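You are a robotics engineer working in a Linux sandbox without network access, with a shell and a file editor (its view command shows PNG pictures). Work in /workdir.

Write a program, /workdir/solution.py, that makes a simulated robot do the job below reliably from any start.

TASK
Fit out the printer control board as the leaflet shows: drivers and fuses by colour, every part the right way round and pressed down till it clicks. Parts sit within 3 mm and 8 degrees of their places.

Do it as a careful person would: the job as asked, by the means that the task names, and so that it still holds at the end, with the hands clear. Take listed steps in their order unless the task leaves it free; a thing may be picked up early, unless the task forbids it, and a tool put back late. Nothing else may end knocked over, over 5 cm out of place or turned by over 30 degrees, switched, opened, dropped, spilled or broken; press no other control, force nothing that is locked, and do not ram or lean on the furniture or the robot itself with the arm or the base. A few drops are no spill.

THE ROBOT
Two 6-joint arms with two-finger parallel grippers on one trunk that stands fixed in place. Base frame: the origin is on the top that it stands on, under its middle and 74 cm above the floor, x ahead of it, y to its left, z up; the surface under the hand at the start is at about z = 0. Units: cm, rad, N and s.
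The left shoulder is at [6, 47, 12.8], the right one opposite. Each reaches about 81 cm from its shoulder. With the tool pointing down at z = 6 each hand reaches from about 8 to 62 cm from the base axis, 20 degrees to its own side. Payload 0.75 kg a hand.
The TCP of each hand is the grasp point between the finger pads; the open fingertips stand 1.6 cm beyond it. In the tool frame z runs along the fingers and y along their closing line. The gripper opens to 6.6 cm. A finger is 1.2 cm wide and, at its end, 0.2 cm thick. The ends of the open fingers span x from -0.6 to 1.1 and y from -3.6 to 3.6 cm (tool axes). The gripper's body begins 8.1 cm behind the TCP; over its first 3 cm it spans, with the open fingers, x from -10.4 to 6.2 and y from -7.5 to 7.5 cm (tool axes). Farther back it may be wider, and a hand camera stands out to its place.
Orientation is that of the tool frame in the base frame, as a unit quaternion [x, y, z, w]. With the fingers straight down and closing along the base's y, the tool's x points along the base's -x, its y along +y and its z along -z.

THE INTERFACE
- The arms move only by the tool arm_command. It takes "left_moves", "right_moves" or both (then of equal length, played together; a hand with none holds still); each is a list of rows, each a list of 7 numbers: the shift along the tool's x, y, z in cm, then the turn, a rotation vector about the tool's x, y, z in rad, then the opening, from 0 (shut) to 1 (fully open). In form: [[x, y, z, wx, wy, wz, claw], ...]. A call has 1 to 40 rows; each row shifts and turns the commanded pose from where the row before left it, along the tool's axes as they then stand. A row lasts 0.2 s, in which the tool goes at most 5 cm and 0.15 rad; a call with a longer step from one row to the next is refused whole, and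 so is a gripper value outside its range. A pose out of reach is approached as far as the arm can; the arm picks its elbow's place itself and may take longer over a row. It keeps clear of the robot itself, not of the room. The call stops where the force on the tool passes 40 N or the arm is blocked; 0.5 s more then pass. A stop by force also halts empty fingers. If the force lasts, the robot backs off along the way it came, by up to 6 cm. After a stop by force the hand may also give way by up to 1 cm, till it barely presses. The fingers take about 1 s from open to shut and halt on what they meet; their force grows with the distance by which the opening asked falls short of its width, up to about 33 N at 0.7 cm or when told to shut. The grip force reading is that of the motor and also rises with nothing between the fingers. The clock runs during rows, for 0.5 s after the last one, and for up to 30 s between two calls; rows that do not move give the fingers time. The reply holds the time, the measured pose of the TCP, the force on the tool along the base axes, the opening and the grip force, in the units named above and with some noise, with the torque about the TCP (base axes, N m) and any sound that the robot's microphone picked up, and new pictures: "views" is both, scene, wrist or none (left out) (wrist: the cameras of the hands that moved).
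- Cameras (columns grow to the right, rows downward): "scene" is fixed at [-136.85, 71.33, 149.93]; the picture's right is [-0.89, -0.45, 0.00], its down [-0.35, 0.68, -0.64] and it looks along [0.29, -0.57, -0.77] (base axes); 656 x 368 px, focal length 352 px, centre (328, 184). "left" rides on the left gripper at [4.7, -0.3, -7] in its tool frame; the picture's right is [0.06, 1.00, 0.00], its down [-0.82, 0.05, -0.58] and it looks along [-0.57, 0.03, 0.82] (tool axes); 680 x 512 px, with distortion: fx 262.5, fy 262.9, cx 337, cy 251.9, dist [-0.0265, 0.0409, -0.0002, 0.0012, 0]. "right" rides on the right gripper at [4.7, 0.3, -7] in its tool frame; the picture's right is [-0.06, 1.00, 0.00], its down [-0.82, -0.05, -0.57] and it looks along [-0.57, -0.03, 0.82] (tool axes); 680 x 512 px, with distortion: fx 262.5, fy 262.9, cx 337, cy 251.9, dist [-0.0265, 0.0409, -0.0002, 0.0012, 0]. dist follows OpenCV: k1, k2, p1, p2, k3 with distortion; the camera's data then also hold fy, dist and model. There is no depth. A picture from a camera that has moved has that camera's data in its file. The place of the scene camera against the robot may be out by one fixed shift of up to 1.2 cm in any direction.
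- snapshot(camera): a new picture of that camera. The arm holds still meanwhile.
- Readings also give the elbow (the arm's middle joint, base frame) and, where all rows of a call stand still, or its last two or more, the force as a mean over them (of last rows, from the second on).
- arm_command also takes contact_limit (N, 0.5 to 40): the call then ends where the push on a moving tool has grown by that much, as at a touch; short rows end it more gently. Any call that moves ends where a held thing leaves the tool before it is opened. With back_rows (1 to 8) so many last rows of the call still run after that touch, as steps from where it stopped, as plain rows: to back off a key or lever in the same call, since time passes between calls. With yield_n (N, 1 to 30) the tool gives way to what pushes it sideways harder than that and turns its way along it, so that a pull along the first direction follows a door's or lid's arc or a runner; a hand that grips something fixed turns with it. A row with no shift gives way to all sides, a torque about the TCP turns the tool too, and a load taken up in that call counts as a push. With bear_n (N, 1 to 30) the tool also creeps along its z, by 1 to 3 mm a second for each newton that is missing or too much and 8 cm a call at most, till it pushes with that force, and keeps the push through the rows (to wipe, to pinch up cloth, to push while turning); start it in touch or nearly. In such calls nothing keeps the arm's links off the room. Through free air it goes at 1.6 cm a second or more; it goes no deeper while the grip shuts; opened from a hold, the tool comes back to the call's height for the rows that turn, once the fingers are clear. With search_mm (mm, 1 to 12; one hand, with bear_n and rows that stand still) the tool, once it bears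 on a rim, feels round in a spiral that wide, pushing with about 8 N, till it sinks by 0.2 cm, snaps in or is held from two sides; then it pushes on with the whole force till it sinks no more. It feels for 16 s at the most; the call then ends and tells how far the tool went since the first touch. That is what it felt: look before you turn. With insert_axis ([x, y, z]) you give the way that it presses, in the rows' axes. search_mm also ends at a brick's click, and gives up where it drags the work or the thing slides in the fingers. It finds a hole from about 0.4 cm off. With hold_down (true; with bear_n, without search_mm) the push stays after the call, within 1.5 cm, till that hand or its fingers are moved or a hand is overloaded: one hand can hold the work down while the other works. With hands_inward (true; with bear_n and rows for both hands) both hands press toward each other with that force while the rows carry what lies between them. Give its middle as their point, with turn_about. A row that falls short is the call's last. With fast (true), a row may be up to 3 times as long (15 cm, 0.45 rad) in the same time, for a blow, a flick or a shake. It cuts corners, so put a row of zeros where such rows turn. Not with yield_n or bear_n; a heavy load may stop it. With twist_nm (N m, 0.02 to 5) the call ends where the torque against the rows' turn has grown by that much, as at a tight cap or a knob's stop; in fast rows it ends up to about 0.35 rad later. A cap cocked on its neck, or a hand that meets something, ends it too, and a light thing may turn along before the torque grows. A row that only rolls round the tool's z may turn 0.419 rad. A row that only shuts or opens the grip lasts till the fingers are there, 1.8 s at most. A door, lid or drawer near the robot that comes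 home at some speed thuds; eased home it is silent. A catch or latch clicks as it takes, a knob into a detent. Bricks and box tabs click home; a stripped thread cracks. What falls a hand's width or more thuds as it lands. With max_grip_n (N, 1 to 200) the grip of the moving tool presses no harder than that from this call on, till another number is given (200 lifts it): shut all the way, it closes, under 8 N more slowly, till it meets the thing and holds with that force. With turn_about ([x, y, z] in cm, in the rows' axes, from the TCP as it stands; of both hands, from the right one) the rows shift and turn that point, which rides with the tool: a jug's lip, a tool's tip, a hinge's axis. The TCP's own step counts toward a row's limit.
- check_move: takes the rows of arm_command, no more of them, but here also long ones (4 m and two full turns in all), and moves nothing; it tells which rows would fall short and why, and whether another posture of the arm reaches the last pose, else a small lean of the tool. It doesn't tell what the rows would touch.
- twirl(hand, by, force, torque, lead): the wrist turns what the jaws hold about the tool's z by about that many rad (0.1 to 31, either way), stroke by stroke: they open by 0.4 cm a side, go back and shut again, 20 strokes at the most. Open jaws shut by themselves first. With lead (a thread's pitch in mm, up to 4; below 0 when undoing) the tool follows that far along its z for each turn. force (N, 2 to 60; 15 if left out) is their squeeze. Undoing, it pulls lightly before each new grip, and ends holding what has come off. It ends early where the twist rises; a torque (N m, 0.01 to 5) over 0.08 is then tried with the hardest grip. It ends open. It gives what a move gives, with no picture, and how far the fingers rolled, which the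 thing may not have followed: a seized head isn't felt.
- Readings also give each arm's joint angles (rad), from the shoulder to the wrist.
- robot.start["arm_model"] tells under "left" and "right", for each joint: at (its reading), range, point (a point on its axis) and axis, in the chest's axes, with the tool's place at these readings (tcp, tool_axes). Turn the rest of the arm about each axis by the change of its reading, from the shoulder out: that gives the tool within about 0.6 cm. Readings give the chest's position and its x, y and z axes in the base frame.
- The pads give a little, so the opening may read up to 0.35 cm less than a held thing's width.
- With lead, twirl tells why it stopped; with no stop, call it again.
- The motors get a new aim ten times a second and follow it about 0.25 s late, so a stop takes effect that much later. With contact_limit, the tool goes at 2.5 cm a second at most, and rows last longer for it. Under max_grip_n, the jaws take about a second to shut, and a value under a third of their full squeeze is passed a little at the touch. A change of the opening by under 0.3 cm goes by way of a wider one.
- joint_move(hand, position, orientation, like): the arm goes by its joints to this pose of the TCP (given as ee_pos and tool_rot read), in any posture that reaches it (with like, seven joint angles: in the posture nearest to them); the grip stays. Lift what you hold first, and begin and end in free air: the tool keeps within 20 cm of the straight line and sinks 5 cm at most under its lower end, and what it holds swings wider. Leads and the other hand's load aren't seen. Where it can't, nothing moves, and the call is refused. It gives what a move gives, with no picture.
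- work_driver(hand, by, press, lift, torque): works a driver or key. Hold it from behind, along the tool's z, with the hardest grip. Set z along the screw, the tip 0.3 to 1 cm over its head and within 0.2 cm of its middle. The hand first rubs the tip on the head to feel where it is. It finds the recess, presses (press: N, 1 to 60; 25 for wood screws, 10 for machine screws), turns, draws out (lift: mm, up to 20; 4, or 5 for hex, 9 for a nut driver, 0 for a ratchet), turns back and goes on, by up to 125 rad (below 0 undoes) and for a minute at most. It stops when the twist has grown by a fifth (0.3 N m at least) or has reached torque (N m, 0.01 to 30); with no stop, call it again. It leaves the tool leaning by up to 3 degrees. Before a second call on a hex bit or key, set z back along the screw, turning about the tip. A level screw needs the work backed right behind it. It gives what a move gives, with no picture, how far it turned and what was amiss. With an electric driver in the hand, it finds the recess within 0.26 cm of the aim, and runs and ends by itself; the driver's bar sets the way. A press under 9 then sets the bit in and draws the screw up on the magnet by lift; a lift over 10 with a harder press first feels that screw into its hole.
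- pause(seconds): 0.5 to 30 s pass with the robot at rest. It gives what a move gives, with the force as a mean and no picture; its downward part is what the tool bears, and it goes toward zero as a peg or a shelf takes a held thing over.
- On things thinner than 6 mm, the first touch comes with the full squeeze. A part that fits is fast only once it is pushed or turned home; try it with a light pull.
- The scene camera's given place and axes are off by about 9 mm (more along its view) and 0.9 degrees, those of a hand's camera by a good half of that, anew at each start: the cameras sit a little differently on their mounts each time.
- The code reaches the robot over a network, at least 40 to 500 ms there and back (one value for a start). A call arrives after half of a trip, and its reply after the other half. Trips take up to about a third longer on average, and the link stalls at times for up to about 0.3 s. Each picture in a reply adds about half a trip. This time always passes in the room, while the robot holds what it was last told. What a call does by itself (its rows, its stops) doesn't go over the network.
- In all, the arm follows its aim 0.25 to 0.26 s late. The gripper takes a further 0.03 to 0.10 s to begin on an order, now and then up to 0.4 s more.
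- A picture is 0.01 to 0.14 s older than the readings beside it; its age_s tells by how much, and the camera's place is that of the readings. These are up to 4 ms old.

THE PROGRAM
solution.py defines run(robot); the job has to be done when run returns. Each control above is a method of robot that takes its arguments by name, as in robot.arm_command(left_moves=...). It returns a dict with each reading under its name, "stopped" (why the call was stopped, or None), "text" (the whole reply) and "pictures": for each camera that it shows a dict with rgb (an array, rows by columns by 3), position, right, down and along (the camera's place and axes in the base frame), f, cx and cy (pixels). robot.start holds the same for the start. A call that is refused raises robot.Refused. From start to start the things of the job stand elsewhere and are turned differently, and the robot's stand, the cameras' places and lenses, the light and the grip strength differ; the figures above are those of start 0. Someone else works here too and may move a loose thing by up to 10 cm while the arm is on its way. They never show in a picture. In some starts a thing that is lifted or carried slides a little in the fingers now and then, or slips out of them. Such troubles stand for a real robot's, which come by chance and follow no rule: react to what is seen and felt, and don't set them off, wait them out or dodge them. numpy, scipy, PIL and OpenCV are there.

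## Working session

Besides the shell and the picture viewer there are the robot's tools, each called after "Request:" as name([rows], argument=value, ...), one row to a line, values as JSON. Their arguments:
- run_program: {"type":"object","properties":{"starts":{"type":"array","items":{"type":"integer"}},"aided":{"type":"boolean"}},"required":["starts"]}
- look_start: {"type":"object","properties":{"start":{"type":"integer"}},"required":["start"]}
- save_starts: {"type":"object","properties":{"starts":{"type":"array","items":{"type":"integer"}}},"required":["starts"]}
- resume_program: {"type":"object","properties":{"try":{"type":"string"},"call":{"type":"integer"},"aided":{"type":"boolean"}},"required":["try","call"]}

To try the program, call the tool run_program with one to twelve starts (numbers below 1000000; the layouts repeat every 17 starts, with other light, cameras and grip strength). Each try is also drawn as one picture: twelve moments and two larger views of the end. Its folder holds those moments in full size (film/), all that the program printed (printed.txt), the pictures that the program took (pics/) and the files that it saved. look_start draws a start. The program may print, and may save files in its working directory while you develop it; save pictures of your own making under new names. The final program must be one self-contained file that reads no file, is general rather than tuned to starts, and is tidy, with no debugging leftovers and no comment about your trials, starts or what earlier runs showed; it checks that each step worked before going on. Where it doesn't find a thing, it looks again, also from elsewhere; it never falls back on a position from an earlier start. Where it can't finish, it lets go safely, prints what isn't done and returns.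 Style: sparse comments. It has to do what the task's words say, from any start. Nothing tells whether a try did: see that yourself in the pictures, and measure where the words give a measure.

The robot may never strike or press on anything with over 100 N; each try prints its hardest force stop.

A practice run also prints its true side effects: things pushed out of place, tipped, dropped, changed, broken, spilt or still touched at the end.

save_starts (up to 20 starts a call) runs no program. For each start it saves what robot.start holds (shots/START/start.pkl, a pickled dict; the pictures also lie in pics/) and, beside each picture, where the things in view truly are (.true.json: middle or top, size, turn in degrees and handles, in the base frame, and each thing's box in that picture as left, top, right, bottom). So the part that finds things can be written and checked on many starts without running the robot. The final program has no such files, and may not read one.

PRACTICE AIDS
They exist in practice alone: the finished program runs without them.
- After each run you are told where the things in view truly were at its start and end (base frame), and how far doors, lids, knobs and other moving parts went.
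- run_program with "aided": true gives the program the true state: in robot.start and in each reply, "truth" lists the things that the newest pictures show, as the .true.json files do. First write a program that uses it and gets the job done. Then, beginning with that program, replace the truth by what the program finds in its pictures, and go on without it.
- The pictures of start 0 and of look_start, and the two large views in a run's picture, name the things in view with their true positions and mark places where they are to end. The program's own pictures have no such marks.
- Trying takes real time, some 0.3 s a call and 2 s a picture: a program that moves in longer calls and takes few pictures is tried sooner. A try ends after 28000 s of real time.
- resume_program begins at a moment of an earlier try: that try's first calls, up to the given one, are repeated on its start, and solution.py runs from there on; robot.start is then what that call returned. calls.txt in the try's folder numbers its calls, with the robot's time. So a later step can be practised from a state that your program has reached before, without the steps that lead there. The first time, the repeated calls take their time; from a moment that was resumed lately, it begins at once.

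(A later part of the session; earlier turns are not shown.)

```bash
cd /workdir; cat src/d_arm.py; cat src/b_models.py
```

```text
from c_fit import *

# ---------------------------------------------------------------- the arms
# A hand's frame has the tool's axes and lies between the fingertips.

UPPER_ARM, CRANK, FOREARM, WRIST = np.hypot(5.955, 30), np.arctan2(5.955, 30), 30.0, 19.98
LIMITS = np.array([(-2.9, 2.9), (-1.7, 1.17), (0.5, 3.0), (-2.0, 2.0), (0.3, 2.13), (-2.98, 2.98)])
TIPS = frame((0.37, 0, 1.58))
DOWN = np.diag([-1.0, 1, -1])
OPEN = 6.6
STIFFNESS = np.array([7000, 33000, 30000, 7500, 7500, 2000])
SHAKE = np.array([0, 0, 0, -1, 1, -1]) / 1000
LEVERS = np.array([1, 1, 0.4, 2, 2, 2])
# How far the readings may be out: six joint offsets, the camera's shift and turn, the sag of two joints.
SPREAD = np.r_[np.array([1.2, 0.8, 0.8, 2.6, 1.6, 2.4]) * DEG, 0.33, 0.33, 0.5, [0.007] * 5]
# A finger's sections: distance from the tip, least and most x, least and most y from the pad.
FINGER = np.array([(0, -0.485, 0.485, 0, 0.18), (2.5, -1.385, 0.985, 0.25, 1.265), (5, -2.35, 1.7, 0.5, 2.4),
                   (8, -3.6, 3.6, 0.8, 3.6)])


def facing(yaw, lean=0.0):
    """A hand that points down, its camera looking toward yaw; leaning raises the camera's side."""
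    return rot(yaw * Z) @ rot(lean * Y) @ DOWN


def finger(width, side, backs):
    sections = np.array([np.interp(backs, FINGER[:, 0], column) for column in FINGER.T]).T
    return np.array([[(x, side * (width / 2 + y), -back) for x in (x0, x1) for y in (y0, y1)]
                     for back, x0, x1, y0, y1 in sections])


def slopes_of(function, x):
    here = function(x)
    return np.array([(function(x + 1e-5 * step) - here) / 1e-5 for step in np.eye(len(x))]).T


def eased(count):
    return (1 - np.cos(np.linspace(0, np.pi, int(count) + 1)[1:])) / 2


class Arm:
    def __init__(self, robot, side):
        self.robot, self.side = robot, side
        self.sign = sign = 1 if side == "left" else -1
        self.mirror, self.shoulder = np.array([-sign, 1, 1, -sign, 1, -sign]), np.array([6, 47 * sign, 12.8])
        self.errors, self.guess, self.certainty = np.zeros(14), np.zeros(14), np.diag(SPREAD ** -2)
        self.gain, self.blur = np.ones(3, np.float32), 1.0
        self.aim, self.way, self.bias = None, np.zeros(6), np.zeros(6)
        self.opening, self.load = OPEN, np.zeros((0, 3))
        self.sound, self.latches, self.pops = None, 0, []
        self.read(robot.start)
        picture = robot.start["pictures"][side]
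        axes = Rotation.from_matrix(np.array([picture[key] for key in ("right", "down", "along")]).T)
        self.mount = inv(self.hand()) @ frame(picture["position"], axes.as_matrix())

    def tool(self, joints):
        q1, q2, q3, q4, q5, q6 = joints * self.mirror
        base = rot(q1 * Z)
        forearm = base @ rot((q2 + q3) * Y)
        R = forearm @ rot(q4 * Z) @ rot(q5 * Y) @ rot(q6 * Z)
        elbow = self.shoulder + UPPER_ARM * base @ (np.sin(q2 + CRANK), 0, np.cos(q2 + CRANK))
        return frame(elbow + FOREARM * forearm[:, 2] + WRIST * R[:, 2], R)

    @staticmethod
    def offsets(joints, errors):
        upper, fore = np.sin(joints[1] + CRANK), np.sin(joints[1] + joints[2])
        return errors[:6] + (0, errors[12] * (0.6 * upper + 0.4 * fore), errors[13] * fore, 0, 0, 0)

    def hand(self, joints=None, errors=None):
        joints, errors = self.joints if joints is None else joints, self.errors if errors is None else errors
        return self.tool(joints + self.offsets(joints, errors)) @ TIPS

    def lens(self, errors=None):
        errors = self.errors if errors is None else errors
        return self.mount @ frame(errors[6:9], rot(errors[9:12]))

    def camera(self, joints, errors=None):
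        return self.hand(joints, errors) @ self.lens(errors)

    def reach(self, hand, spare=0.0):
        """The joint readings that put the hand there, or None."""
        tool = hand @ inv(TIPS)
        wrist = tool[:3, 3] - WRIST * tool[:3, 2] - self.shoulder
        cosine = (wrist @ wrist - UPPER_ARM ** 2 - FOREARM ** 2) / (2 * UPPER_ARM * FOREARM)
        bend, q1 = np.arccos(np.clip(cosine, -1, 1)), np.arctan2(wrist[1], wrist[0])
        upper = np.arctan2(norm(wrist[:2]), wrist[2]) - np.arctan2(np.sin(bend), UPPER_ARM / FOREARM + np.cos(bend))
        R = (rot(q1 * Z) @ rot((upper + bend) * Y)).T @ tool[:3, :3]
        joints = self.mirror * (q1, upper - CRANK, bend + CRANK, np.arctan2(R[1, 2], R[0, 2]),
                                np.arccos(np.clip(R[2, 2], -1, 1)), np.arctan2(R[2, 1], -R[2, 0]))
        joints = joints - self.offsets(joints, self.errors)
        return joints if (LIMITS[:, 0] + spare < joints).all() and (joints < LIMITS[:, 1] - spare).all() else None

    def jacobian(self, point):
        ride = inv(self.hand()) @ frame(point)
        return slopes_of(lambda joints: gap(self.hand(joints) @ ride, frame(point)), self.joints)

    def read(self, reply):
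        self.reply, self.width = reply, reply[self.side + "_width"]
        self.force = np.array(reply[self.side + "_force"])  # DEV
        joints = np.delete(reply[self.side + "_joint angles"], 2)
        tool = frame(reply[self.side + "_ee_pos"], Rotation.from_quat(reply[self.side + "_tool_rot"]).as_matrix())
        J = slopes_of(lambda q: gap(self.tool(q), tool), joints)
        noise = np.diag([100.0, 100, 100, 1, 1, 1])
        self.joints = joints + J.T @ np.linalg.solve(J @ J.T + noise, gap(tool, self.tool(joints)))
        for self.sound in re.findall("snap|click|pop", str(reply.get("heard"))):
            say("heard", self.sound, quiet=True)  # DEV
            self.latches += 1 if self.clicked else -1
            self.pops += [] if self.clicked else [self.hand()[:3, 3]]

    @property
    def clicked(self):
        return self.sound in ("snap", "click")

    @staticmethod
    def friction(joints):
        """The middle and half width of the band by which each joint may stay behind its aim."""
        out = np.sin(joints[1] + CRANK)
        return np.array([[0.3, -11.5 - 15.8 * out, -6, 1.5, -1, -0.4], [2.6, 9 + 7.8 * out, 5.3, 2.7, 3.3, 2]]) / 1000

    def jump(self, joints):
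        """Goes by the joints; unlike rows, this leaves no doubt about the motors' aim."""
        self.aim, self.bias = joints + self.friction(joints)[0], np.zeros(6)
        tool = self.tool(self.aim)
        try:
            self.read(self.robot.joint_move(hand=self.side, position=tool[:3, 3].tolist(),
                                            orientation=Rotation.from_matrix(tool[:3, :3]).as_quat().tolist(),
                                            like=np.insert(self.aim, 2, 0).tolist()))
        except self.robot.Refused:
            say("jump refused")  # DEV
            self.aim = self.joints + self.friction(self.joints)[0]
        self.learn(False)

    def learn(self, sliding):
        middle, half = self.friction(self.joints)
        lag = self.aim - self.joints - middle
        self.way = np.where(sliding, self.way, np.clip((lag - self.bias) / half, -1, 1))
        self.bias = np.clip(lag - self.way * half, -0.012, 0.012)

    def send(self, aims, opening=None, views="none"):
        """Takes the motors' aim through a list; tells why the arm stopped early, if it did."""
        self.opening = self.opening if opening is None else opening
        rows = []
        for aim in aims:
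            step = inv(self.tool(self.aim)) @ self.tool(aim)
            count = int(max(norm(step[:3, 3]) / 4.95, norm(rotvec(step)) / 0.149)) + 1
            turn, self.aim = rotvec(step) / count, aim
            rows += [[*rot(-k * turn) @ step[:3, 3] / count, *turn] for k in range(count)]
        rows = [[*map(float, row), float(self.opening / OPEN)] for row in rows + [[0] * 6]]
        while rows:
            now, rows = rows[:40], rows[40:]
            self.read(self.robot.arm_command(**{self.side + "_moves": now}, views="none" if rows else views))
            if stopped := self.reply["stopped"]:
                say("STOP", stopped[:90], self.force)  # DEV
                self.jump(self.joints)
                return stopped
        return None

    def follow(self, path, opening=None, views="none"):
        """Takes the joints through a list of readings, aiming as far ahead as their friction needs."""
        start = last = self.joints
        aims = []
        for joints in path:
            (middle, half), moving = self.friction(joints), abs(joints - last) > 2e-4
            self.way, last = np.where(moving, np.sign(joints - last), self.way), np.where(moving, joints, last)
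            self.bias = self.bias * (abs(joints - start) < 0.06)
            aims.append(joints + middle + self.bias + self.way * half)
        stopped = self.send(aims, opening, views)
        if not stopped:
            self.learn((self.joints - start) * self.way > 1e-3)
        return stopped

    def guide(self, point, shift, shakes):
        """Lowers a point of the hand by the shoulder and steers it (x, y, z, yaw) by the wrist, shaken free of friction."""
        used, step = [1, 3, 4, 5], np.zeros(6)
        step[used] = np.linalg.solve(self.jacobian(point)[np.ix_((0, 1, 2, 5), used)], shift)
        way = self.way * (1, 0, 1, 0, 0, 0) + (0, 1, 0, 0, 0, 0)
        start, self.way = self.aim + (way - self.way) * self.friction(self.joints)[1], way
        parts = np.minimum(np.arange(1, len(shakes) + 1) / (len(shakes) - 1), 1)
        stopped = self.send([start + part * step + shake * SHAKE for part, shake in zip(parts, shakes)])
        self.learn(not stopped)
        return stopped

    def push(self, joints, point, force, offsets=(0,)):
        """Bears on something with a force while the motors' aim goes through some offsets."""
        (middle, half), J = self.friction(joints), self.jacobian(point)
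        way = np.tanh(20 * np.linalg.solve(J, np.r_[force, 0, 0, 0]))
        aim = joints + middle + 0.7 * way * half + force @ J[:3] / STIFFNESS
        stopped = self.send([aim + offset for offset in offsets])
        self.bias = np.zeros(6)
        return stopped

    def relax(self, opening=None, views="none"):
        """Takes all push out of the joints, and then moves the fingers."""
        self.way, self.bias = np.zeros((2, 6))
        return self.send([self.joints + self.friction(self.joints)[0]], opening, views)

    def line(self, goal, start=None, stride=1.5):
        """The joint readings along a straight way of the hand, as far as it is in reach."""
        start = self.hand() if start is None else start
        way = gap(goal, start)
        count = 1 + 1.6 * max(norm(way[:3]) / stride, norm(way[3:]) / 0.12)
        path = [self.reach(nudge(start, way * part), -0.02) for part in eased(count)]
        return list(itertools.takewhile(lambda joints: joints is not None, path))

    def sweep(self, stops):
        """The joint readings, a row apart, along even turns of the joints from stop to stop."""
        fine = np.vstack([stops[0], *(np.linspace(a, b, 9)[1:] for a, b in zip(stops, stops[1:]))])
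        tools = [self.tool(joints) for joints in fine]
        ways = [gap(a, b) for a, b in zip(tools, tools[1:])]
        rows = np.cumsum([0] + [max(norm(way[:3]) / 3.6, norm(way[3:]) / 0.125, 1e-6) for way in ways])
        count = int(rows[-1]) + 4
        pace = np.minimum(np.minimum(0.4 * np.arange(1, count + 1), 0.12 * np.arange(count, 0, -1) ** 1.8), 1)
        return list(np.array([np.interp(np.cumsum(pace) / pace.sum() * rows[-1], rows, joint) for joint in fine.T]).T)

    def trim(self, goal):
        """The small step toward a pose that is surest, given that a joint which turns back has play."""
        J, miss = self.jacobian(goal[:3, 3]) * LEVERS[:, None], gap(goal, self.hand()) * LEVERS
        play, options = self.friction(self.joints)[1], []
        for used in map(np.array, itertools.product((0, 1), repeat=6)):
            step = np.linalg.solve((J * used).T @ (J * used) + 0.5 * np.eye(6), (J * used).T @ miss)
            doubt = used * (3e-4 + 0.2 * play * abs(np.sign(step) - self.way))
            options.append((((miss - J @ step) ** 2).sum() + ((J * doubt) ** 2).sum(), step))
        return self.joints + min(options, key=lambda option: option[0])[1]

    def settle(self, goal, tolerance):
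        """Goes straight to a pose in free air and corrects what friction leaves; tells how far off it ends."""
        stopped = self.follow(self.line(goal, stride=0.8))
        for left in range(3, -1, -1):
            miss = norm(gap(goal, self.hand()) * LEVERS)
            note("settle", miss=gap(goal, self.hand()), left=left, bias=self.bias, way=self.way)  # DEV
            if stopped or miss < tolerance or not left:
                return miss
            stopped = self.follow([self.trim(goal)])

    def view(self):
        pictures = self.reply["pictures"] or self.robot.snapshot(camera=self.side)["pictures"]
        view = View(pictures[self.side])
        view.index = note("view", side=self.side, joints=self.joints, width=self.width)  # DEV
        view.arm, view.joints, view.opening = self, self.joints, self.width
        return self.develop(view)

    def develop(self, view):
        view.rgb *= self.gain
        view.blur, view.clear, view.camera = self.blur, view.inside.copy(), self.camera(view.joints)
        for side, (backs, margin) in itertools.product((-1, 1), (((0, 2.5), 2), ((2.5, 5), 4), ((5, 8), 6))):
            view.blank(view.clear, carry(inv(self.lens()), finger(view.opening, side, backs).reshape(-1, 3)), margin)
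        return view

    def learn_camera(self, views):
        """Takes the colour cast from the mat, and the blur and the camera's place from the open fingers."""
        pixels = np.vstack([smooth(view.rgb, 2)[:240:4, ::4].reshape(-1, 3) for view in views]) + 1
        red, blue = np.log(pixels[:, ::2] / pixels[:, 1:2]).T
        mat = pixels[(-0.3 < red) & (red < -0.05) & (-0.2 < blue) & (blue < 0.1) & (red + blue < -0.1)]
        self.gain = MAT / np.median(mat[mat[:, 1] > 0.7 * np.percentile(mat[:, 1], 80)], 0)
        green = np.sort([view.rgb[..., 1] for view in views], 0)[-2] * self.gain[1]
        calm, square = cv2.medianBlur(green, 5), np.ones((9, 9))
        light = np.maximum(smooth(cv2.dilate(calm, square), 1), 90)
        dark = np.minimum(smooth(cv2.erode(calm, square), 1), 45)
        shade = (green - dark) / (light - dark)
        fine = cv2.resize(shade, None, fx=3, fy=3, interpolation=cv2.INTER_CUBIC)
        labels = cv2.connectedComponents((fine < 0.5).astype(np.uint8))[1]
        fingers = (np.isin(labels, labels[len(labels) * 2 // 3]) & (labels > 0)).astype(np.uint8)
        inner, outer = (cv2.distanceTransform(mask, cv2.DIST_L2, 0) for mask in (fingers, 1 - fingers))
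        distance = smooth(np.where(fingers, 0.5 - inner, outer - 0.5).astype(np.float32) / 3, 3)
        outline = []
        for tip, root in (finger(OPEN, side, (0, 2.5)) for side in (-1, 1)):
            for a, b, count in ((tip[3], root[3], 14), (tip[2], tip[0], 10), (tip[0], root[0], 14)):
                outline += list(np.linspace(a, b, count)[1:-1])

        def drawn(errors):
            return views[0].project(carry(inv(self.lens(errors)), np.array(outline))).T[::-1]

        def misses(errors):
            return map_coordinates(distance, 3 * drawn(errors) + 1, float, 1, "nearest") / 0.5

        for turn in range(16):
            prior = np.diag(SPREAD ** -2 * np.r_[[1] * 9, [1e4 if turn < 8 else 1] * 3, 1, 1])
            miss, J = misses(self.errors), slopes_of(misses, self.errors)
            weighted = J.T / np.sqrt(1 + miss ** 2)
            self.certainty = weighted @ J + prior
            self.errors = self.errors - np.linalg.solve(self.certainty, weighted @ miss + prior @ self.errors)
        self.guess = self.errors
        steepness = np.median(map_coordinates(3 * np.hypot(*np.gradient(fine)), 3 * drawn(self.errors) + 1, order=1))
        self.blur = float(np.clip(0.4 / steepness, 0.6, 2))
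        for view in views:
            self.develop(view)
from a_geom import *

# ---------------------------------------------------------------- colours, with the mat scaled to MAT

MAT = np.array([140, 160, 150], np.float32)
# hue and its range in degrees, least and most saturation, least and most brightness
COLOURS = {
    "pink": (342, 7, 0.2, 0.55, 70, 280), "red": (2, 5, 0.33, 1, 45, 270), "orange": (25, 5, 0.55, 1, 70, 280),
    "brown": (26, 6, 0.2, 0.8, 35, 170), "yellow": (51, 5, 0.45, 1, 55, 280), "green": (132, 5, 0.35, 0.8, 55, 230),
    "teal": (180, 5, 0.42, 0.85, 45, 220), "blue": (218, 7, 0.38, 1, 35, 230), "purple": (262, 9, 0.3, 0.75, 45, 220),
    "gold": (42, 10, 0.3, 0.9, 40, 260), "white": (0, 180, 0, 0.08, 75, 290), "metal": (0, 180, 0, 0.14, 45, 290),
    "black": (0, 180, 0, 0.2, 0, 75), "grey": (215, 30, 0.04, 0.22, 20, 135), "hole": (0, 180, 0, 1, 0, 70),
    "copper": (40, 25, 0, 0.8, 10, 150), "tin": (45, 60, 0, 0.1, 70, 290), "steel": (0, 180, 0, 0.15, 20, 330),
    "mat": (152, 10, 0.1, 0.16, 100, 210), "tray": (211, 12, 0.08, 0.16, 65, 150), "lacquer": (148, 8, 0.1, 0.7, 40, 130),
    "mirror": (0, 180, 0, 1, 0, 290),
}


def nearest_shade(rgb, limits):
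    """For rows of pixels, the nearest colours within the limits of a named colour."""
    hue, spread, pale, deep, dark, light = np.array(limits, np.float32).T
    h, s, v = cv2.split(cv2.cvtColor(np.maximum(rgb, 0.01, dtype=np.float32), cv2.COLOR_RGB2HSV))
    off = (h - hue + 180) % 360 - 180
    kept = np.clip(off, -spread, spread)
    saturation = np.clip(s * np.cos((off - kept) * DEG), pale, deep)
    value = np.clip(v * (2 - s) / (2 - saturation), dark, light)
    return cv2.cvtColor(cv2.merge([(hue + kept) % 360, saturation, value]), cv2.COLOR_HSV2RGB)


def likeness(rgb, colour):
    miss = ((rgb - nearest_shade(rgb, COLOURS[colour])) ** 2).sum(2)
    high, low = rgb.max(2), rgb.min(2)
    if COLOURS[colour][2] < 0.1:
        return np.exp(-miss / 72)
    return np.exp(-miss / (2 * (2.5 + 0.06 * (high - low)) ** 2)) * np.clip((high - low - 10) / 12, 0, 1)


# ---------------------------------------------------------------- the board (x right, y back, z from the table)

PCB = 1.5
DRIVER_X = {"purple": -7.5, "red": -4.2, "yellow": -0.9, "pink": 2.4}
FUSE_X = {"brown": 0.6, "red": 3.1, "blue": 5.6}


def board_socket(x, y, w, d, height, paint, wall=0.18):
    return socket(x, y, w, d, PCB, PCB + height, paint, wall)


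SOCKETS = {
    **{f"{colour} driver": Shape([board_socket(x + dx, 3.4, 0.478, 2.255, 0.6, paint, 0.13)
                                  for dx, paint in ((-0.635, "white"), (0.635, colour))])
       for colour, x in DRIVER_X.items()},
    **{f"{colour} fuse": Shape([board_socket(x, -3.8, 0.61, 1.945, 0.66, colour, 0.165)])
       for colour, x in FUSE_X.items()},
    "radio": Shape([board_socket(7.2, 3.6, 1.41, 0.86, 0.6, "yellow")]),
    "wide plug": Shape([board_socket(-7.2, -4, 3.29, 1.18, 0.81, "green")]),
    "narrow plug": Shape([board_socket(-2.8, -4, 1.77, 1.17, 0.81, "green")]),
    "relay": Shape([board_socket(8.4, -3.6, 1.3, 1.8, 0.72, "orange", 0.19)]),
    "stick": Shape([board_socket(-7.6, -0.2, 1.66, 0.87, 1.02, "metal", 0.16)]),
    "card": Shape([board_socket(7.0, 0, 2.88, 0.62, 1.2, "metal", 0.16)]),
}
CHIPS = [Shape([block(-1, -0.3, 1.6, 1.6, PCB, PCB + 0.09, "black")])] + [
    Shape([block(x + dx, -0.85, 0.63, 0.69, PCB, PCB + 0.19, "black") for dx in (0, 1)]) for x in (-4.88, 2.93)]
CAPACITORS = Shape([block(x + 1.72, 4.5, 0.6, 0.6, PCB, PCB + 0.7, "mirror") for x in DRIVER_X.values()])
FITTINGS = [*SOCKETS.values(), *CHIPS, CAPACITORS]
PLATE = Shape([block(0, 0, 22, 14, 0, 0.7, "mirror"), block(0, 0, 20, 12.4, 0.7, PCB, "lacquer")])

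# ---------------------------------------------------------------- the parts, upright on z = 0 with the board's axes


def driver(colour):
    pins = [block(x, y, 0.07, 0.07, 0, 0.59, "gold") for x in (-0.635, 0.635) for y in np.linspace(-0.89, 0.89, 8)]
    heads = [block(x, 0, 0.256, 2.03, 0.59, 0.855, paint + " head") for x, paint in ((-0.635, "white"), (0.635, colour))]
    card = block(0, 0, 1.54, 2.03, 0.855, 0.985, colour) + top_mark(-0.585, 0, 0.37, 2.03, 0.985, "white")
    return pins + heads + [card, block(0, 0, 0.57, 0.57, 0.985, 1.06, "black"),
                           block(0, -0.79, 0.22, 0.22, 0.985, 1.06, "metal")]


def heat_sink():
    fins = [block(0.3 * k, 0, 0.108, 1.36, 0.59, 1.6, "blue" if abs(k) == 3 else "blue fin") for k in range(-3, 4)]
    lips = [block(x, 0, 0.17, 1.36, 0, 0.3, "blue") for x in (-0.87, 0.87)]
    return fins + lips + [block(0, 0, 1.91, 1.36, 0.3, 0.59, "blue base"), top_mark(0, 0, 1.57, 1.36, 0, "mirror")]


def radio():
    card = block(0, 0, 2.58, 1.57, 0.82, 0.97, "black") + top_mark(0.95, 0, 0.5, 1.3, 0.97, "copper")
    can = block(-0.37, 0, 1.69, 1.28, 0.97, 1.46, "mirror can") + top_mark(-0.37, 0, 1.69, 1.28, 1.46, "tin")
    return [block(0, 0, 1, 0.5, 0, 0.82, "mirror"), card, can]


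def fuse(colour):
    body = rounded(0, 0, 0.48, 1.88, 0.63, 1.86, colour, 0.03)
    for y, w, d in ((0, 0.32, 0.7), (-0.7, 0.16, 0.16), (0.7, 0.16, 0.16)):
        body += top_mark(0, y, w, d, 1.86, "metal label")
    return [body] + [block(0, y, 0.08, 0.47, 0, 0.63, "metal") for y in (-0.463, 0.463)]


def plug(poles):
    body = rounded(0, 0, 0.757 * poles, 1.29, 0.8, 2.27, "green", 0.03)
    for x in 0.765 * (np.arange(poles) - (poles - 1) / 2):
        body += top_mark(x, 0.143, 0.43, 0.49, 2.27, "hole") + front_mark(x, 1.52, 0.39, 0.39, -0.655, "metal")
    return [body, block(0, 0, 0.757 * poles - 0.24, 0.74, 0, 0.8, "green foot")]


def relay():
    blades = [block(x, y, 0.08, 0.36, 0, 0.72, "metal") for x in (-0.36, 0.36) for y in (-0.453, 0.453)]
    return blades + [rounded(0, 0, 1.54, 1.99, 0.72, 2.89, "orange", 0.04)]


def stick():
    body = rounded(0, 0, 1.66, 0.81, 1.27, 4.47, "teal", 0.08) + front_mark(0, 3.55, 0.83, 0.83, -0.405, "white")
    return [body, block(0, 0, 1.2, 0.45, 0, 1.27, "metal")]


def card():
    head = block(0, 0, 2.36, 0.2, 1.2, 3.19, "black") + front_mark(0, 2.29, 2.06, 1.53, -0.1, "white")
    return [head, block(0, 0, 2.36, 0.2, 0, 1.2, "black foot")]


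class Kind:
    """A sort of part; `depth` is how far it goes in, and a reversible one may go in either way round."""

    def __init__(self, name, solids, colour, depth, reversible=False):
        self.name, self.shape, self.colour, self.depth = name, Shape(solids), colour, depth
        self.telling = [colour] + {"radio": ["tin"], "card": ["white"]}.get(name, ["white"] * ("driver" in name))
        self.tint = 5 if colour == "brown" else 3 * (name.split()[-1] in ("driver", "plug", "radio"))
        self.good_fit = {"black": 0.6, "green": 2.0}.get(colour, 1.0)
        self.marked_in_front = name.split()[-1] in ("plug", "stick", "card")
        self.turns = [frame(R=rot(turn * Z)) for turn in (0, np.pi)[:1 + reversible]]
        lo, hi = max(self.shape.boxes, key=lambda box: norm(box[1] - box[0]))
        self.lookalikes = [frame((np.eye(3) - R) @ (lo + hi) / 2, R) for R in Rotation.create_group("O").as_matrix()
                           if abs(abs(R @ (hi - lo)) - (hi - lo)).max() < 0.5]

    def turn_between(self, A, B):
        return np.arccos(np.clip(max(((A @ turn)[:3, :3] * B[:3, :3]).sum() for turn in self.turns) / 2 - 0.5, -1, 1))


KINDS = {kind.name: kind for kind in [
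    *(Kind(f"{colour} driver", driver(colour), colour, 0.6) for colour in DRIVER_X),
    Kind("heat sink", heat_sink(), "blue", 0.3, True),
    Kind("radio", radio(), "black", 0.6),
    *(Kind(f"{colour} fuse", fuse(colour), colour, 0.65, True) for colour in FUSE_X),
    Kind("wide plug", plug(4), "green", 0.8),
    Kind("narrow plug", plug(2), "green", 0.8),
    Kind("relay", relay(), "orange", 0.72, True),
    Kind("stick", stick(), "teal", 1.1),
    Kind("card", card(), "black", 1.2),
]}
RIVALS = {"brown fuse": "relay", "red fuse": "red driver", "blue fuse": "heat sink", "narrow plug": "wide plug", "radio": "card"}


def holder(width, slots):
    return Shape([block(0, 0, width, 15.6, 0, 0.6, "tray")] + [socket(*slot, 0.6, 0.6 + h, "grey", 0.2) for *slot, h in slots])


HOLDERS = [
    holder(10.4, [(x + dx, y, 0.68, 2.4, 0.6) for x in (-2.4, 2.4) for dx in (-0.635, 0.635) for y in (-0.4, 5)]
           + [(2.8, -5.6, 1.8, 1, 1.1), (-2.6, -5.6, 2.95, 0.75, 1.2)]),
    holder(11.2, [(x, -5.8, 0.68, 2.05, 0.65) for x in (-3.7, 0, 3.7)]
           + [(-2.6, -0.2, 3.35, 1.25, 0.8), (3.4, -0.2, 1.85, 1.25, 0.8), (-2.8, 5.2, 1.45, 0.95, 0.6),
              (3, 5.2, 1.35, 1.85, 0.72)]),
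]
SLOTS = {"driver": [frame((x, y, 0.6)) for x in (-2.4, 2.4) for y in (-0.4, 5)], "stick": [frame((2.8, -5.6, 0.6))],
         "card": [frame((-2.6, -5.6, 0.6))]}
```

```bash
cd /workdir; ls runs/026_start38; grep -n "" runs/026_start38/out.txt | sed -n '60,125p' | cut -c1-260
```

```text
calls.txt
film
film.png
jpg
log.pkl
out.txt
pics
printed.txt
slim.pkl
solution.py
60:97 down pink driver miss [0.4 2.9 -1.8 0.3]
61:98 press 11 0.86 [0.2 -0.4] [-0.4 0.9 9.6] False
62:99 press 17 0.93 [0.1 -0.3] [3.1 -6.4 15.9] False
63:100 press 23 1.01 [0.1 -0.6] [-5.2 12.2 17.5] False
64:101 press 29 1.95 [0.2 -0.6] [-8.6 19.9 21.3] False
65:101 pressed pink driver miss [0.6 2.3 0.1 0.1] click False
66:107 exam pink driver fit 0.75 a 0.97 d [-1.7 -3.3 0.8] 1 lead 3.48 B 3.02 at [32.0 -6.5 2.1] t1 err [1.5 -2.5 1.1] T0 y-1
67:113 press 11 0.20 [-0.1 0.3] [5.0 6.7 11.8] False
68:114 press 17 0.30 [-0.1 0.3] [-1.0 -2.2 15.8] False
69:115 press 23 0.39 [-0.1 0.4] [-3.6 -5.6 20.7] False
70:116 press 29 1.07 [0.0 1.0] [-1.7 -2.8 27.1] False
71:116 home pink driver click False off [0.3 -2.3 -1.6]
72:119 exam pink driver fit 0.76 a 0.96 d [0.6 -0.4 -0.7] 1 lead 4.81 B 3.02 at [32.1 -6.5 2.0] t0 err [2.0 -1.9 0.4] T0 y-0
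73:119 plan pink driver right 3.22 tip [0.0 0.0 7.1] dir [0.0 0.0 -1.0] w 1.54 2.64
74:122 pre pink driver fit 0.87 a 0.95 d [-1.0 -0.2 0.5] 0 err [1.0 -2.2 0.9] T0 y0
75:124 grip pink driver miss 0.05 width -0.09 off [0.0 0.1 0.4]
76:125 held pink driver fit 0.69 a 0.94 d [-0.1 0.0 0.2] 0 err [0.8 -2.0 0.9] T0 y0 gain 0.03 by [1.3 -1.3 3.6]
77:128 held pink driver fit 0.48 a 0.94 d [-0.1 0.0 0.2] 0 err [0.1 -2.6 0.6] T0 y-0 gain 0.07 by [1.2 -0.7 4.4]
78:128 hover pink driver board [-0.4 -0.1 0.4]
79:129 poise pink driver miss [1.6 0.9 -3.4 -0.2]
80:130 poise pink driver miss [0.6 1.0 -3.1 0.0]
81:131 poise pink driver miss [0.4 -0.3 -2.8 -0.1]
82:132 down pink driver miss [-0.4 -0.7 -1.9 -0.1]
83:133 heard snap
84:133 press 11 0.97 [0.0 0.6] [0.3 2.3 8.6] True
85:133 pressed pink driver miss [-0.4 -0.1 -0.9 0.0] click True
86:136 check pink driver fit 0.70 a 0.95 d [-1.1 0.3 2.2] 3 err [-0.4 -1.9 3.3] T0 y-0
87:138 exam pink driver fit 0.33 a 0.97 d [0.5 -0.0 -2.0] 2 lead 2.26 B 2.61 at [32.1 -6.1 2.1] t1 err [0.1 -1.9 1.2] T0 y-1
88:138 done pink driver
89:141 exam sink purple driver fit 2.08 a 0.99 d [0.4 0.5 0.4] 1 lead 2.25 B 2.99 at [44.6 12.8 0.9] t0 err [2.9 -3.1 0.5] T0 y-0
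90:141 plan sink purple driver left 2.10 tip [0.0 -0.0 5.4] dir [0.0 0.0 -1.0] w 1.91 3.01
91:144 pre sink purple driver fit 1.90 a 0.97 d [0.3 -0.1 0.6] 0 err [3.2 -3.2 1.2] T0 y-1
92:149 grip sink purple driver miss 0.09 width -0.10 off [-0.1 1.0 0.3]
93:150 held sink purple driver fit 1.98 a 0.96 d [0.2 0.2 0.1] 0 err [2.9 -2.8 0.6] T0 y-0 gain -0.00 by [-0.5 -0.0 -1.8]
94:153 held sink purple driver fit 1.10 a 0.96 d [0.1 -0.0 0.1] 0 err [1.9 -1.8 -0.1] T1 y0 gain 0.00 by [-0.3 -0.4 -2.0]
95:153 hover sink purple driver board [0.3 0.4 0.5]
96:154 poise sink purple driver miss [0.7 -2.2 -2.5 -0.0]
97:155 poise sink purple driver miss [0.9 -0.4 -2.8 0.2]
98:156 poise sink purple driver miss [-1.1 1.2 -2.3 0.2]
99:157 poise sink purple driver miss [0.5 0.0 -2.2 -0.1]
100:158 down sink purple driver miss [0.4 -0.2 -3.5 -0.2]
101:159 heard snap
102:159 heard pop
103:159 press 11 4.01 [-1.1 -0.4] [3.6 -5.8 6.6] False
104:159 pressed sink purple driver miss [-0.7 -0.6 0.5 -0.3] click False
105:163 held sink purple driver fit 0.99 a 0.96 d [-0.1 -0.0 0.1] 0 err [2.5 -2.5 0.3] T1 y-0 gain -0.00 by [-0.1 -0.1 -0.9]
106:163 hover sink purple driver board [0.5 0.6 0.7]
107:164 poise sink purple driver miss [1.4 -0.3 -6.6 -0.0]
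108:165 poise sink purple driver miss [0.2 -0.5 -3.9 0.4]
109:166 poise sink purple driver miss [-0.2 -0.1 -2.7 -0.4]
110:167 down sink purple driver miss [-0.1 0.0 -1.8 -0.0]
111:168 press 11 2.51 [-0.3 -0.3] [0.7 -1.2 7.8] False
112:169 press 17 3.00 [-0.5 -0.0] [4.7 -7.8 18.4] False
113:170 press 23 2.88 [-0.7 0.0] [4.7 -9.3 24.6] False
114:171 press 29 2.99 [-0.8 -0.0] [5.9 -8.5 30.7] False
115:171 pressed sink purple driver miss [-0.9 0.0 1.2 -0.1] click False
116:176 exam sink purple driver fit 1.39 a 0.98 d [0.5 0.7 -0.6] 0 lead 2.67 B 3.67 at [32.3 3.8 3.0] t0 err [1.9 -1.5 -1.0] T0 y-0
117:182 press 11 0.73 [0.4 -1.2] [5.4 -8.6 14.9] False
118:183 press 17 0.80 [0.5 -1.4] [3.8 -5.9 20.2] False
119:184 press 23 0.87 [0.7 -1.6] [-3.6 6.3 20.6] False
120:185 press 29 0.78 [0.5 -1.7] [4.0 -5.0 28.3] False
121:185 home sink purple driver click False off [-2.0 1.7 -0.1]
122:188 exam sink purple driver fit 1.48 a 0.99 d [0.0 -1.0 0.9] 1 lead 3.92 B 3.77 at [32.3 3.7 3.1] t0 err [2.0 -2.5 -0.1] T0 y180
123:188 plan sink purple driver left 2.09 tip [0.0 -0.0 5.4] dir [0.0 0.0 -1.0] w 1.91 3.01
124:191 pre sink purple driver fit 1.40 a 0.96 d [0.4 0.2 0.2] 0 err [2.4 -2.4 0.1] T0 y180
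125:194 grip sink purple driver miss 0.07 width -0.06 off [0.0 -0.1 -1.3]
```

```bash
cd /workdir; cat dev/replay.py; sed -n '155,172p' runs/026_start38/calls.txt | cut -c1-400; ls runs/026_start38/jpg | head -80 | tr '\n' ' '
```

```text
from calib import *
from d_arm import *
class Fake:
    def __init__(s,start): s.start=start
def dec(e): return dict(e,pictures={k:dict(p,rgb=img(e,k)) for k,p in e['pictures'].items()})
def arm_views(L,side,tags=('survey',)):
    es=[dec(e) for e in L if e['side']==side and e['tag'] in tags]
    a=Arm(Fake(es[0]),side); vs=[]
    for e in es: a.read(e); v=a.view(); v.e=e; vs.append(v)
    a.learn_camera(vs); return a,vs
def notes(e,tag): return [d for t,d in e.get('notes',[]) if t==tag]
class Run:
    def __init__(s,f):
        s.L=L=load(f); s.arms={k:Arm(Fake(L[0]),k) for k in('left','right')}
        c=[d for e in L for d in notes(e,'calib')][-1]; s.place=c['place']; s.B=on_table(*s.place)
        for k,a in s.arms.items(): a.__dict__.update(c['arms'][k])
    def view(s,i):
        e=dec(s.L[i]); a=s.arms[[k for k in e['pictures'] if k!='scene'][0]]; a.read(e); v=a.view(); v.cam=a.camera(v.joints); v.e=e; v.i=i; return v
    def tagged(s,tag): return [(i,d) for i,e in enumerate(s.L) for d in notes(e,tag)]
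def crop(v,p,r=48,size=190,gam=.75):
    x,y=v.project(carry(inv(v.cam),np.array(p,float))).astype(int)
    return cv2.resize(np.clip(255*(v.patch(v.rgb,x-r,y-r,x+r,y+r)/215)**gam,0,255).astype(np.uint8),(size,size),interpolation=cv2.INTER_CUBIC)
def fitpic(v,shape,T,r=55,scale=2,gain=1.3,more=()):
    x,y=v.project(carry(T,shape.middle)); x=np.clip(x,r,680-r); y=np.clip(y,r,512-r)
    im=np.clip(v.patch(v.rgb,int(x-r),int(y-r),int(x+r),int(y+r))*gain,0,255).astype(np.uint8); im=cv2.resize(im,None,fx=scale,fy=scale,interpolation=cv2.INTER_CUBIC)
    win=(int(x-r),int(y-r),int(x-r)+2*r,int(y-r)+2*r); im=im[:2*r*scale,:2*r*scale]
    for s,t in [(shape,T),*more]:
        g=s.group[s.draw(v,t,win,scale)][:im.shape[0],:im.shape[1]]; e=(g!=np.roll(g,1,0))|(g!=np.roll(g,1,1)); im[e]=(im[e]*.4+np.array([255,0,255])*.6).astype(np.uint8)
    return im
NAMES={'motor driver':'driver','wide terminal plug':'wide plug','narrow terminal plug':'narrow plug','radio module':'radio','memory stick':'stick','memory card':'card'}
def kind_of(name):
    for a,b in NAMES.items(): name=name.replace(a,b)
    return KINDS.get(name)
def survey(n):
    L=load(glob.glob('/workdir/data/00[56]_start%d.pkl'%n)[0]); c=load('/workdir/data/survey_calib.pkl')[n]; vs=[]; arms=[]
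    for side in('left','right'):
        es=[dec(e) for e in L if e['side']==side and e['tag']=='survey']; a=Arm(Fake(es[0]),side); a.__dict__.update(c['arms'][side]); arms.append(a)
        for e in es: a.read(e); v=a.view(); v.cam=v.camera; vs.append(v)
    return arms,vs,c['place'],load('/workdir/data/layouts.pkl')[n%17]
def show(v,kind,T,more=(),size=260):
    c=inv(v.camera); p=carry(c@T,kind.shape.middle); r=int(v.focal[0]*(norm(kind.shape.size)/2+0.9)/p[2]); s=max(1,round(size/2/r))
    a=fitpic(v,kind.shape,c@T,r,s,1.25,[(sh,c@t) for sh,t in more]); x,y=v.project(p); x=np.clip(x,r,680-r); y=np.clip(y,r,512-r)
    b=np.clip(v.patch(v.rgb,int(x-r),int(y-r),int(x+r),int(y+r))*1.25,0,255).astype(np.uint8)
    return [cv2.resize(z,(size,size),interpolation=cv2.INTER_CUBIC) for z in(b,a)]
def truth_at(L,i,kind,p):
    for e in L[i::-1][:40]:
        c=[t for t in e.get('truth') or [] if kind_of(t['name']) is kind]
        if c: return min(c,key=lambda t:norm(t['centre']-p))
def final_truth(L):
    last={}
    for e in L:
        for t in e.get('truth') or []:
            if kind_of(t['name']) and t['name']!='heat sink': last[kind_of(t['name']).name]=t
    return last
def true_board(R):
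    P=[(SOCKETS[k].middle[:2],np.array(t['centre'][:2])) for k,t in final_truth(R.L).items() if norm(carry(R.B,SOCKETS[k].middle)[:2]-t['centre'][:2])<0.8 and t['tilt']<3]
    a,b=map(np.array,zip(*P))
    return on_table(*least_squares(lambda x:(carry(on_table(*x),np.c_[a,0*a[:,0]])[:,:2]-b).ravel(),R.place,loss='soft_l1',f_scale=0.05).x)
def space_at(R,i):
    d=[d for t in('exam','pre') for d in notes(R.L[i],t)][-1]; return d
155 405.6 s arm_command
156 407.6 s arm_command
157 409.6 s arm_command
158 411.8 s arm_command
159 413.1 s arm_command
160 414.5 s arm_command
161 416.1 s arm_command
162 416.9 s joint_move
163 418.4 s arm_command
164 420.9 s arm_command
165 422.9 s arm_command
166 424.9 s arm_command
167 427.1 s arm_command
168 428.4 s arm_command
169 429.8 s arm_command
170 431.2 s arm_command
171 432.6 s arm_command
172 433.5 s arm_command
0_left.jpg 0_right.jpg 0_scene.jpg 104_left.jpg 106_right.jpg 107_right.jpg 10_left.jpg 118_right.jpg 119_right.jpg 11_left.jpg 122_right.jpg 125_right.jpg 128_right.jpg 136_right.jpg 137_right.jpg 138_right.jpg 13_right.jpg 140_left.jpg 141_left.jpg 144_left.jpg 14_right.jpg 150_left.jpg 153_left.jpg 15_right.jpg 163_left.jpg 16_right.jpg 174_left.jpg 175_left.jpg 176_left.jpg 17_right.jpg 187_left.jpg 188_left.jpg 18_right.jpg 191_left.jpg 195_left.jpg 198_left.jpg 19_right.jpg 208_left.jpg 209_left.jpg 20_right.jpg 210_left.jpg 21_right.jpg 221_left.jpg 222_left.jpg 225_left.jpg 22_right.jpg 232_left.jpg 235_left.jpg 23_right.jpg 247_left.jpg 248_left.jpg 249_left.jpg 25_left.jpg 261_left.jpg 262_left.jpg 265_left.jpg 269_left.jpg 26_left.jpg 272_left.jpg 291_left.jpg 292_left.jpg 293_left.jpg 296_left.jpg 29_left.jpg 300_left.jpg 303_left.jpg 315_left.jpg 316_left.jpg 317_left.jpg 320_left.jpg 326_left.jpg 329_left.jpg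 337_left.jpg 338_left.jpg 339_left.jpg 33_left.jpg 341_right.jpg 342_right.jpg 346_right.jpg 352_right.jpg 
```

```bash
cd /workdir; cat dev/hooks.py; cat dev/rep.py; cat dev/only.py
```

```text
import pickle, time, traceback
np.set_printoptions(precision=2, suppress=True, linewidth=200)
LOG = []
T0, LIMIT = time.time(), 5000


def note(tag, **data):
    LOG[-1].setdefault("notes", []).append((tag, data))
    return len(LOG) - 1


def pack(reply):
    e = dict(reply)
    e["pictures"] = {k: dict(v, rgb=cv2.imencode('.jpg', np.asarray(v['rgb'])[..., ::-1], [1, 95, cv2.IMWRITE_JPEG_SAMPLING_FACTOR, cv2.IMWRITE_JPEG_SAMPLING_FACTOR_444])[1]) for k, v in reply.get("pictures", {}).items()}
    return e


class Recorder:
    def __init__(self, robot):
        self.robot, self.start, self.Refused = robot, robot.start, robot.Refused
        LOG.append(dict(pack(robot.start), call="start", args={}))

    def __getattr__(self, name):
        def call(**args):
            t = time.time()
            if t - T0 > LIMIT: raise TimeoutError("watchdog")
            reply = getattr(self.robot, name)(**args)
            LOG.append(dict(pack(reply), call=name, args=args, real=time.time() - t))
            return reply
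        return call


def recorded(job):
    def run(robot):
        t, c = time.time(), time.process_time()
        try:
            job(Recorder(robot))
        except Exception:
            print(traceback.format_exc()[-900:])
        finally:
            pickle.dump(LOG, open("log.pkl", "wb"))
            print("calls", len(LOG), "pics", sum(len(e["pictures"]) for e in LOG), "real %.0f cpu %.0f" % (time.time() - t, time.process_time() - c))
    return run
cv2.setNumThreads(1)
np.set_printoptions(precision=1, suppress=True, linewidth=200)
NAMES={'motor driver':'driver','wide terminal plug':'wide plug','narrow terminal plug':'narrow plug','radio module':'radio','memory stick':'stick','memory card':'card'}
def kind_of(name):
    for a,b in NAMES.items(): name=name.replace(a,b)
    return KINDS.get(name)
OUT=open('out.txt','w')
def fmt(x): return '%.2f'%x if isinstance(x,(float,np.floating)) else '['+' '.join('%.1f'%v for v in x)+']' if isinstance(x,np.ndarray) and x.ndim==1 else str(x)
def say(*a,quiet=False):
    s='%d '%(len(LOG)-1)+' '.join(map(fmt,a)); print(s,file=OUT,flush=True)
    if not quiet: print(s)
def true_of(kind,p):
    for e in LOG[::-1][:12]:
        if e.get('truth'):
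            return min([t for t in e['truth'] if kind_of(t['name']) is kind],key=lambda t:norm(t['centre']-p),default=None)
def report(tag,part,found=None,views=(),**k):
    if tag=='stock':
        return say('stock',*['%s %s;'%(p.kind.name,None if p.pose is None else fmt(p.middle)) for p in part],quiet=True)
    s=[]; plan=k.pop('plan',None)
    if plan: s+=[plan.arm.side,plan.cost,'tip',plan.grasp[:3,3]*10,'dir',plan.grasp[:3,2],'w',plan.width,plan.wide]; k['grasp']=plan.grasp
    if found:
        t=true_of(part.kind,found.middle); s+=['fit',found.fit,'a',found.agreement,'d',(found.middle-part.middle)*10,'%.0f'%(part.kind.turn_between(found.pose,part.pose)/DEG)]
        if hasattr(found,'lead'): s+=['lead',found.lead,'B',found.belief,'at',found.middle,'t%.0f'%(np.arccos(found.pose[2,2].clip(-1,1))/DEG)]
        if t: s+=['err',(found.middle-t['centre'])*10,'T%d'%t['tilt'],'y%.0f'%((heading(found.pose)/DEG-t['yaw']+180)%360-180)]
    note(tag,name=part.name,kind=part.kind.name,pose=part.pose,held=part.held,found=found and found.pose,fit=found and found.fit,views=[v.index for v in views],**k)
    say(tag,part.name.replace('heat sink of the','sink'),*s,*[x for a,b in k.items() if a not in('boxes','hints','point','goal','seat','grasp') for x in(a,b)],quiet=True)
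def wanted(part): return not WANT or any(w in part.name for w in WANT)
WANT=[]
TRIES={}
def give_up(part):
    TRIES[part]=TRIES.get(part,0)+1
    return TRIES[part]>8 or part.searches>2
run=recorded(run)
TAB={0: {'purple motor driver': [31.4, 22.4], 'red motor driver': [42.1, -1.6], 'yellow motor driver': [42.4, 23.0], 'pink motor driver': [30.6, 6.0], 'blue fuse': [27.0, -15.3], 'red fuse': [12.4, -20.6], 'relay': [13.2, -11.4], 'brown fuse': [11.3, -23.5]}, 1: {'purple motor driver': [30.5, 22.0], 'red motor driver': [39.2, 16.2], 'yellow motor driver': [38.0, 24.1], 'red fuse': [22.4, -36.9], 'relay': [33.3, -10.2], 'pink motor driver': [21.4, 7.1], 'blue fuse': [15.3, -21.7], 'brown fuse': [3.2, -19.5]}, 2: {'purple motor driver': [24.4, 25.9], 'red motor driver': [38.0, 2.2], 'yellow motor driver': [38.5, 17.6], 'pink motor driver': [26.3, 13.6], 'brown fuse': [25.2, -17.1], 'blue fuse': [25.3, -0.7], 'relay': [36.3, -7.2], 'red fuse': [3.4, -16.3]}, 3: {'purple motor driver': [25.8, 19.8], 'red motor driver': [28.9, 10.5], 'yellow motor driver': [33.4, 16.6], 'pink motor driver': [24.8, 4.9], 'relay': [35.3, -37.5], 'red fuse': [18.2, -29.7], 'blue fuse': [12.5, -17.3]}, 4: {'purple motor driver': [25.9, 24.8], 'red motor driver': [41.1, 0.1], 'yellow motor driver': [36.2, 25.2], 'pink motor driver': [31.3, 13.6], 'relay': [18.1, 5.3], 'brown fuse': [17.3, -23.6], 'red fuse': [12.2, -17.2], 'blue fuse': [9.4, -11.8]}, 5: {'purple motor driver': [26.0, 18.3], 'yellow motor driver': [43.7, 16.7], 'pink motor driver': [30.3, 9.8], 'blue fuse': [26.7, -9.6], 'relay': [22.7, -6.1], 'red motor driver': [46.4, 1.1], 'brown fuse': [18.0, -5.0], 'red fuse': [12.3, -18.1]}, 6: {'purple motor driver': [34.0, 7.1], 'red motor driver': [39.9, -8.7], 'yellow motor driver': [37.5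, 11.8], 'pink motor driver': [29.5, 2.9], 'brown fuse': [21.5, -37.8], 'red fuse': [37.0, -42.7], 'relay': [41.1, -15.4], 'blue fuse': [4.1, -15.8]}, 7: {'purple motor driver': [17.6, 21.3], 'red motor driver': [24.2, 13.8], 'yellow motor driver': [36.9, 24.8], 'blue fuse': [19.8, -7.7], 'relay': [30.1, -35.0], 'pink motor driver': [13.6, 16.4], 'brown fuse': [15.6, -15.3], 'red fuse': [14.3, -27.4]}, 8: {'purple motor driver': [38.2, 25.2], 'red motor driver': [42.2, 7.1], 'yellow motor driver': [39.6, 13.4], 'pink motor driver': [27.0, 8.7], 'brown fuse': [27.2, -2.7], 'relay': [36.5, 3.3], 'red fuse': [6.9, -8.0], 'blue fuse': [10.4, -13.3]}, 9: {'purple motor driver': [28.1, 16.3], 'red motor driver': [32.0, 11.0], 'yellow motor driver': [28.9, 24.8], 'pink motor driver': [22.2, 8.9], 'relay': [39.4, -34.8], 'red fuse': [19.4, -33.9], 'blue fuse': [7.5, -7.8], 'brown fuse': [7.0, -14.5]}, 10: {'purple motor driver': [36.9, 22.9], 'red motor driver': [41.6, 0.2], 'yellow motor driver': [33.7, 20.4], 'pink motor driver': [25.5, 15.9], 'relay': [35.0, -14.6], 'red fuse': [7.4, -21.8], 'blue fuse': [19.7, -26.1], 'brown fuse': [7.0, -9.9]}, 11: {'purple motor driver': [25.9, 17.2], 'red motor driver': [40.2, 9.8], 'yellow motor driver': [26.2, 24.6], 'pink motor driver': [25.7, 12.4], 'relay': [37.5, -5.8], 'brown fuse': [18.8, -27.9], 'red fuse': [12.9, -33.0], 'blue fuse': [11.2, -8.7]}, 12: {'purple motor driver': [28.1, 21.0], 'red motor driver': [42.5, 5.3], 'yellow motor driver': [35.2, 15.0], 'pink motor driver': [20.5, 13.9], 'brown fuse': [26.4, -32.3], 'relay': [14.9, -17.3], 'red fuse': [3.3, -22.9], 'blue fuse': [12.1, -11.4]}, 13: {'purple motor driver': [32.5, 21.1], 'red motor driver': [27.3, 17.4], 'yellow motor driver': [45.5, 21.8], 'pink motor driver':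 [32.2, 12.8], 'red fuse': [24.6, -32.6], 'relay': [34.0, -35.8], 'brown fuse': [8.0, -22.3], 'blue fuse': [6.5, -6.1]}, 14: {'red motor driver': [39.9, 9.7], 'yellow motor driver': [23.4, 23.9], 'brown fuse': [22.7, -23.4], 'pink motor driver': [21.1, 10.3], 'red fuse': [16.2, -36.2], 'blue fuse': [6.6, -16.8], 'relay': [13.4, -29.2], 'purple motor driver': [16.9, 20.0]}, 15: {'purple motor driver': [32.3, 15.5], 'red motor driver': [41.9, -2.6], 'yellow motor driver': [40.4, 6.6], 'pink motor driver': [20.5, 10.2], 'brown fuse': [28.7, -13.4], 'red fuse': [27.2, -26.3], 'blue fuse': [24.0, -10.8], 'relay': [15.4, -34.3]}, 16: {'red motor driver': [31.7, 13.6], 'yellow motor driver': [35.1, 18.0], 'pink motor driver': [35.2, 4.9], 'blue fuse': [21.6, -21.5], 'relay': [22.3, -13.9], 'purple motor driver': [10.0, 17.2], 'brown fuse': [7.7, -19.8], 'red fuse': [16.1, -26.6]}}
W={0: ['pink driver', 'brown'], 1: ['pink driver', 'narrow', 'relay'], 2: ['blue fuse', 'brown'], 5: ['radio', 'blue fuse', 'relay'], 7: ['blue fuse'], 8: ['brown'], 9: [], 11: ['brown'], 12: ['radio', 'pink driver'], 13: ['radio'], 14: ['yellow driver', 'purple driver'], 15: ['purple driver'], 16: ['narrow', 'relay']}
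def wanted(part):
    T=[t for e in LOG[:24] for t in e.get('truth') or []]
    n=max(TAB,key=lambda n:sum(t['name'] in TAB[n] and norm(np.subtract(t['centre'][:2],TAB[n][t['name']]))<0.3 for t in T))
    return any(w in part.name for w in W[n])
```

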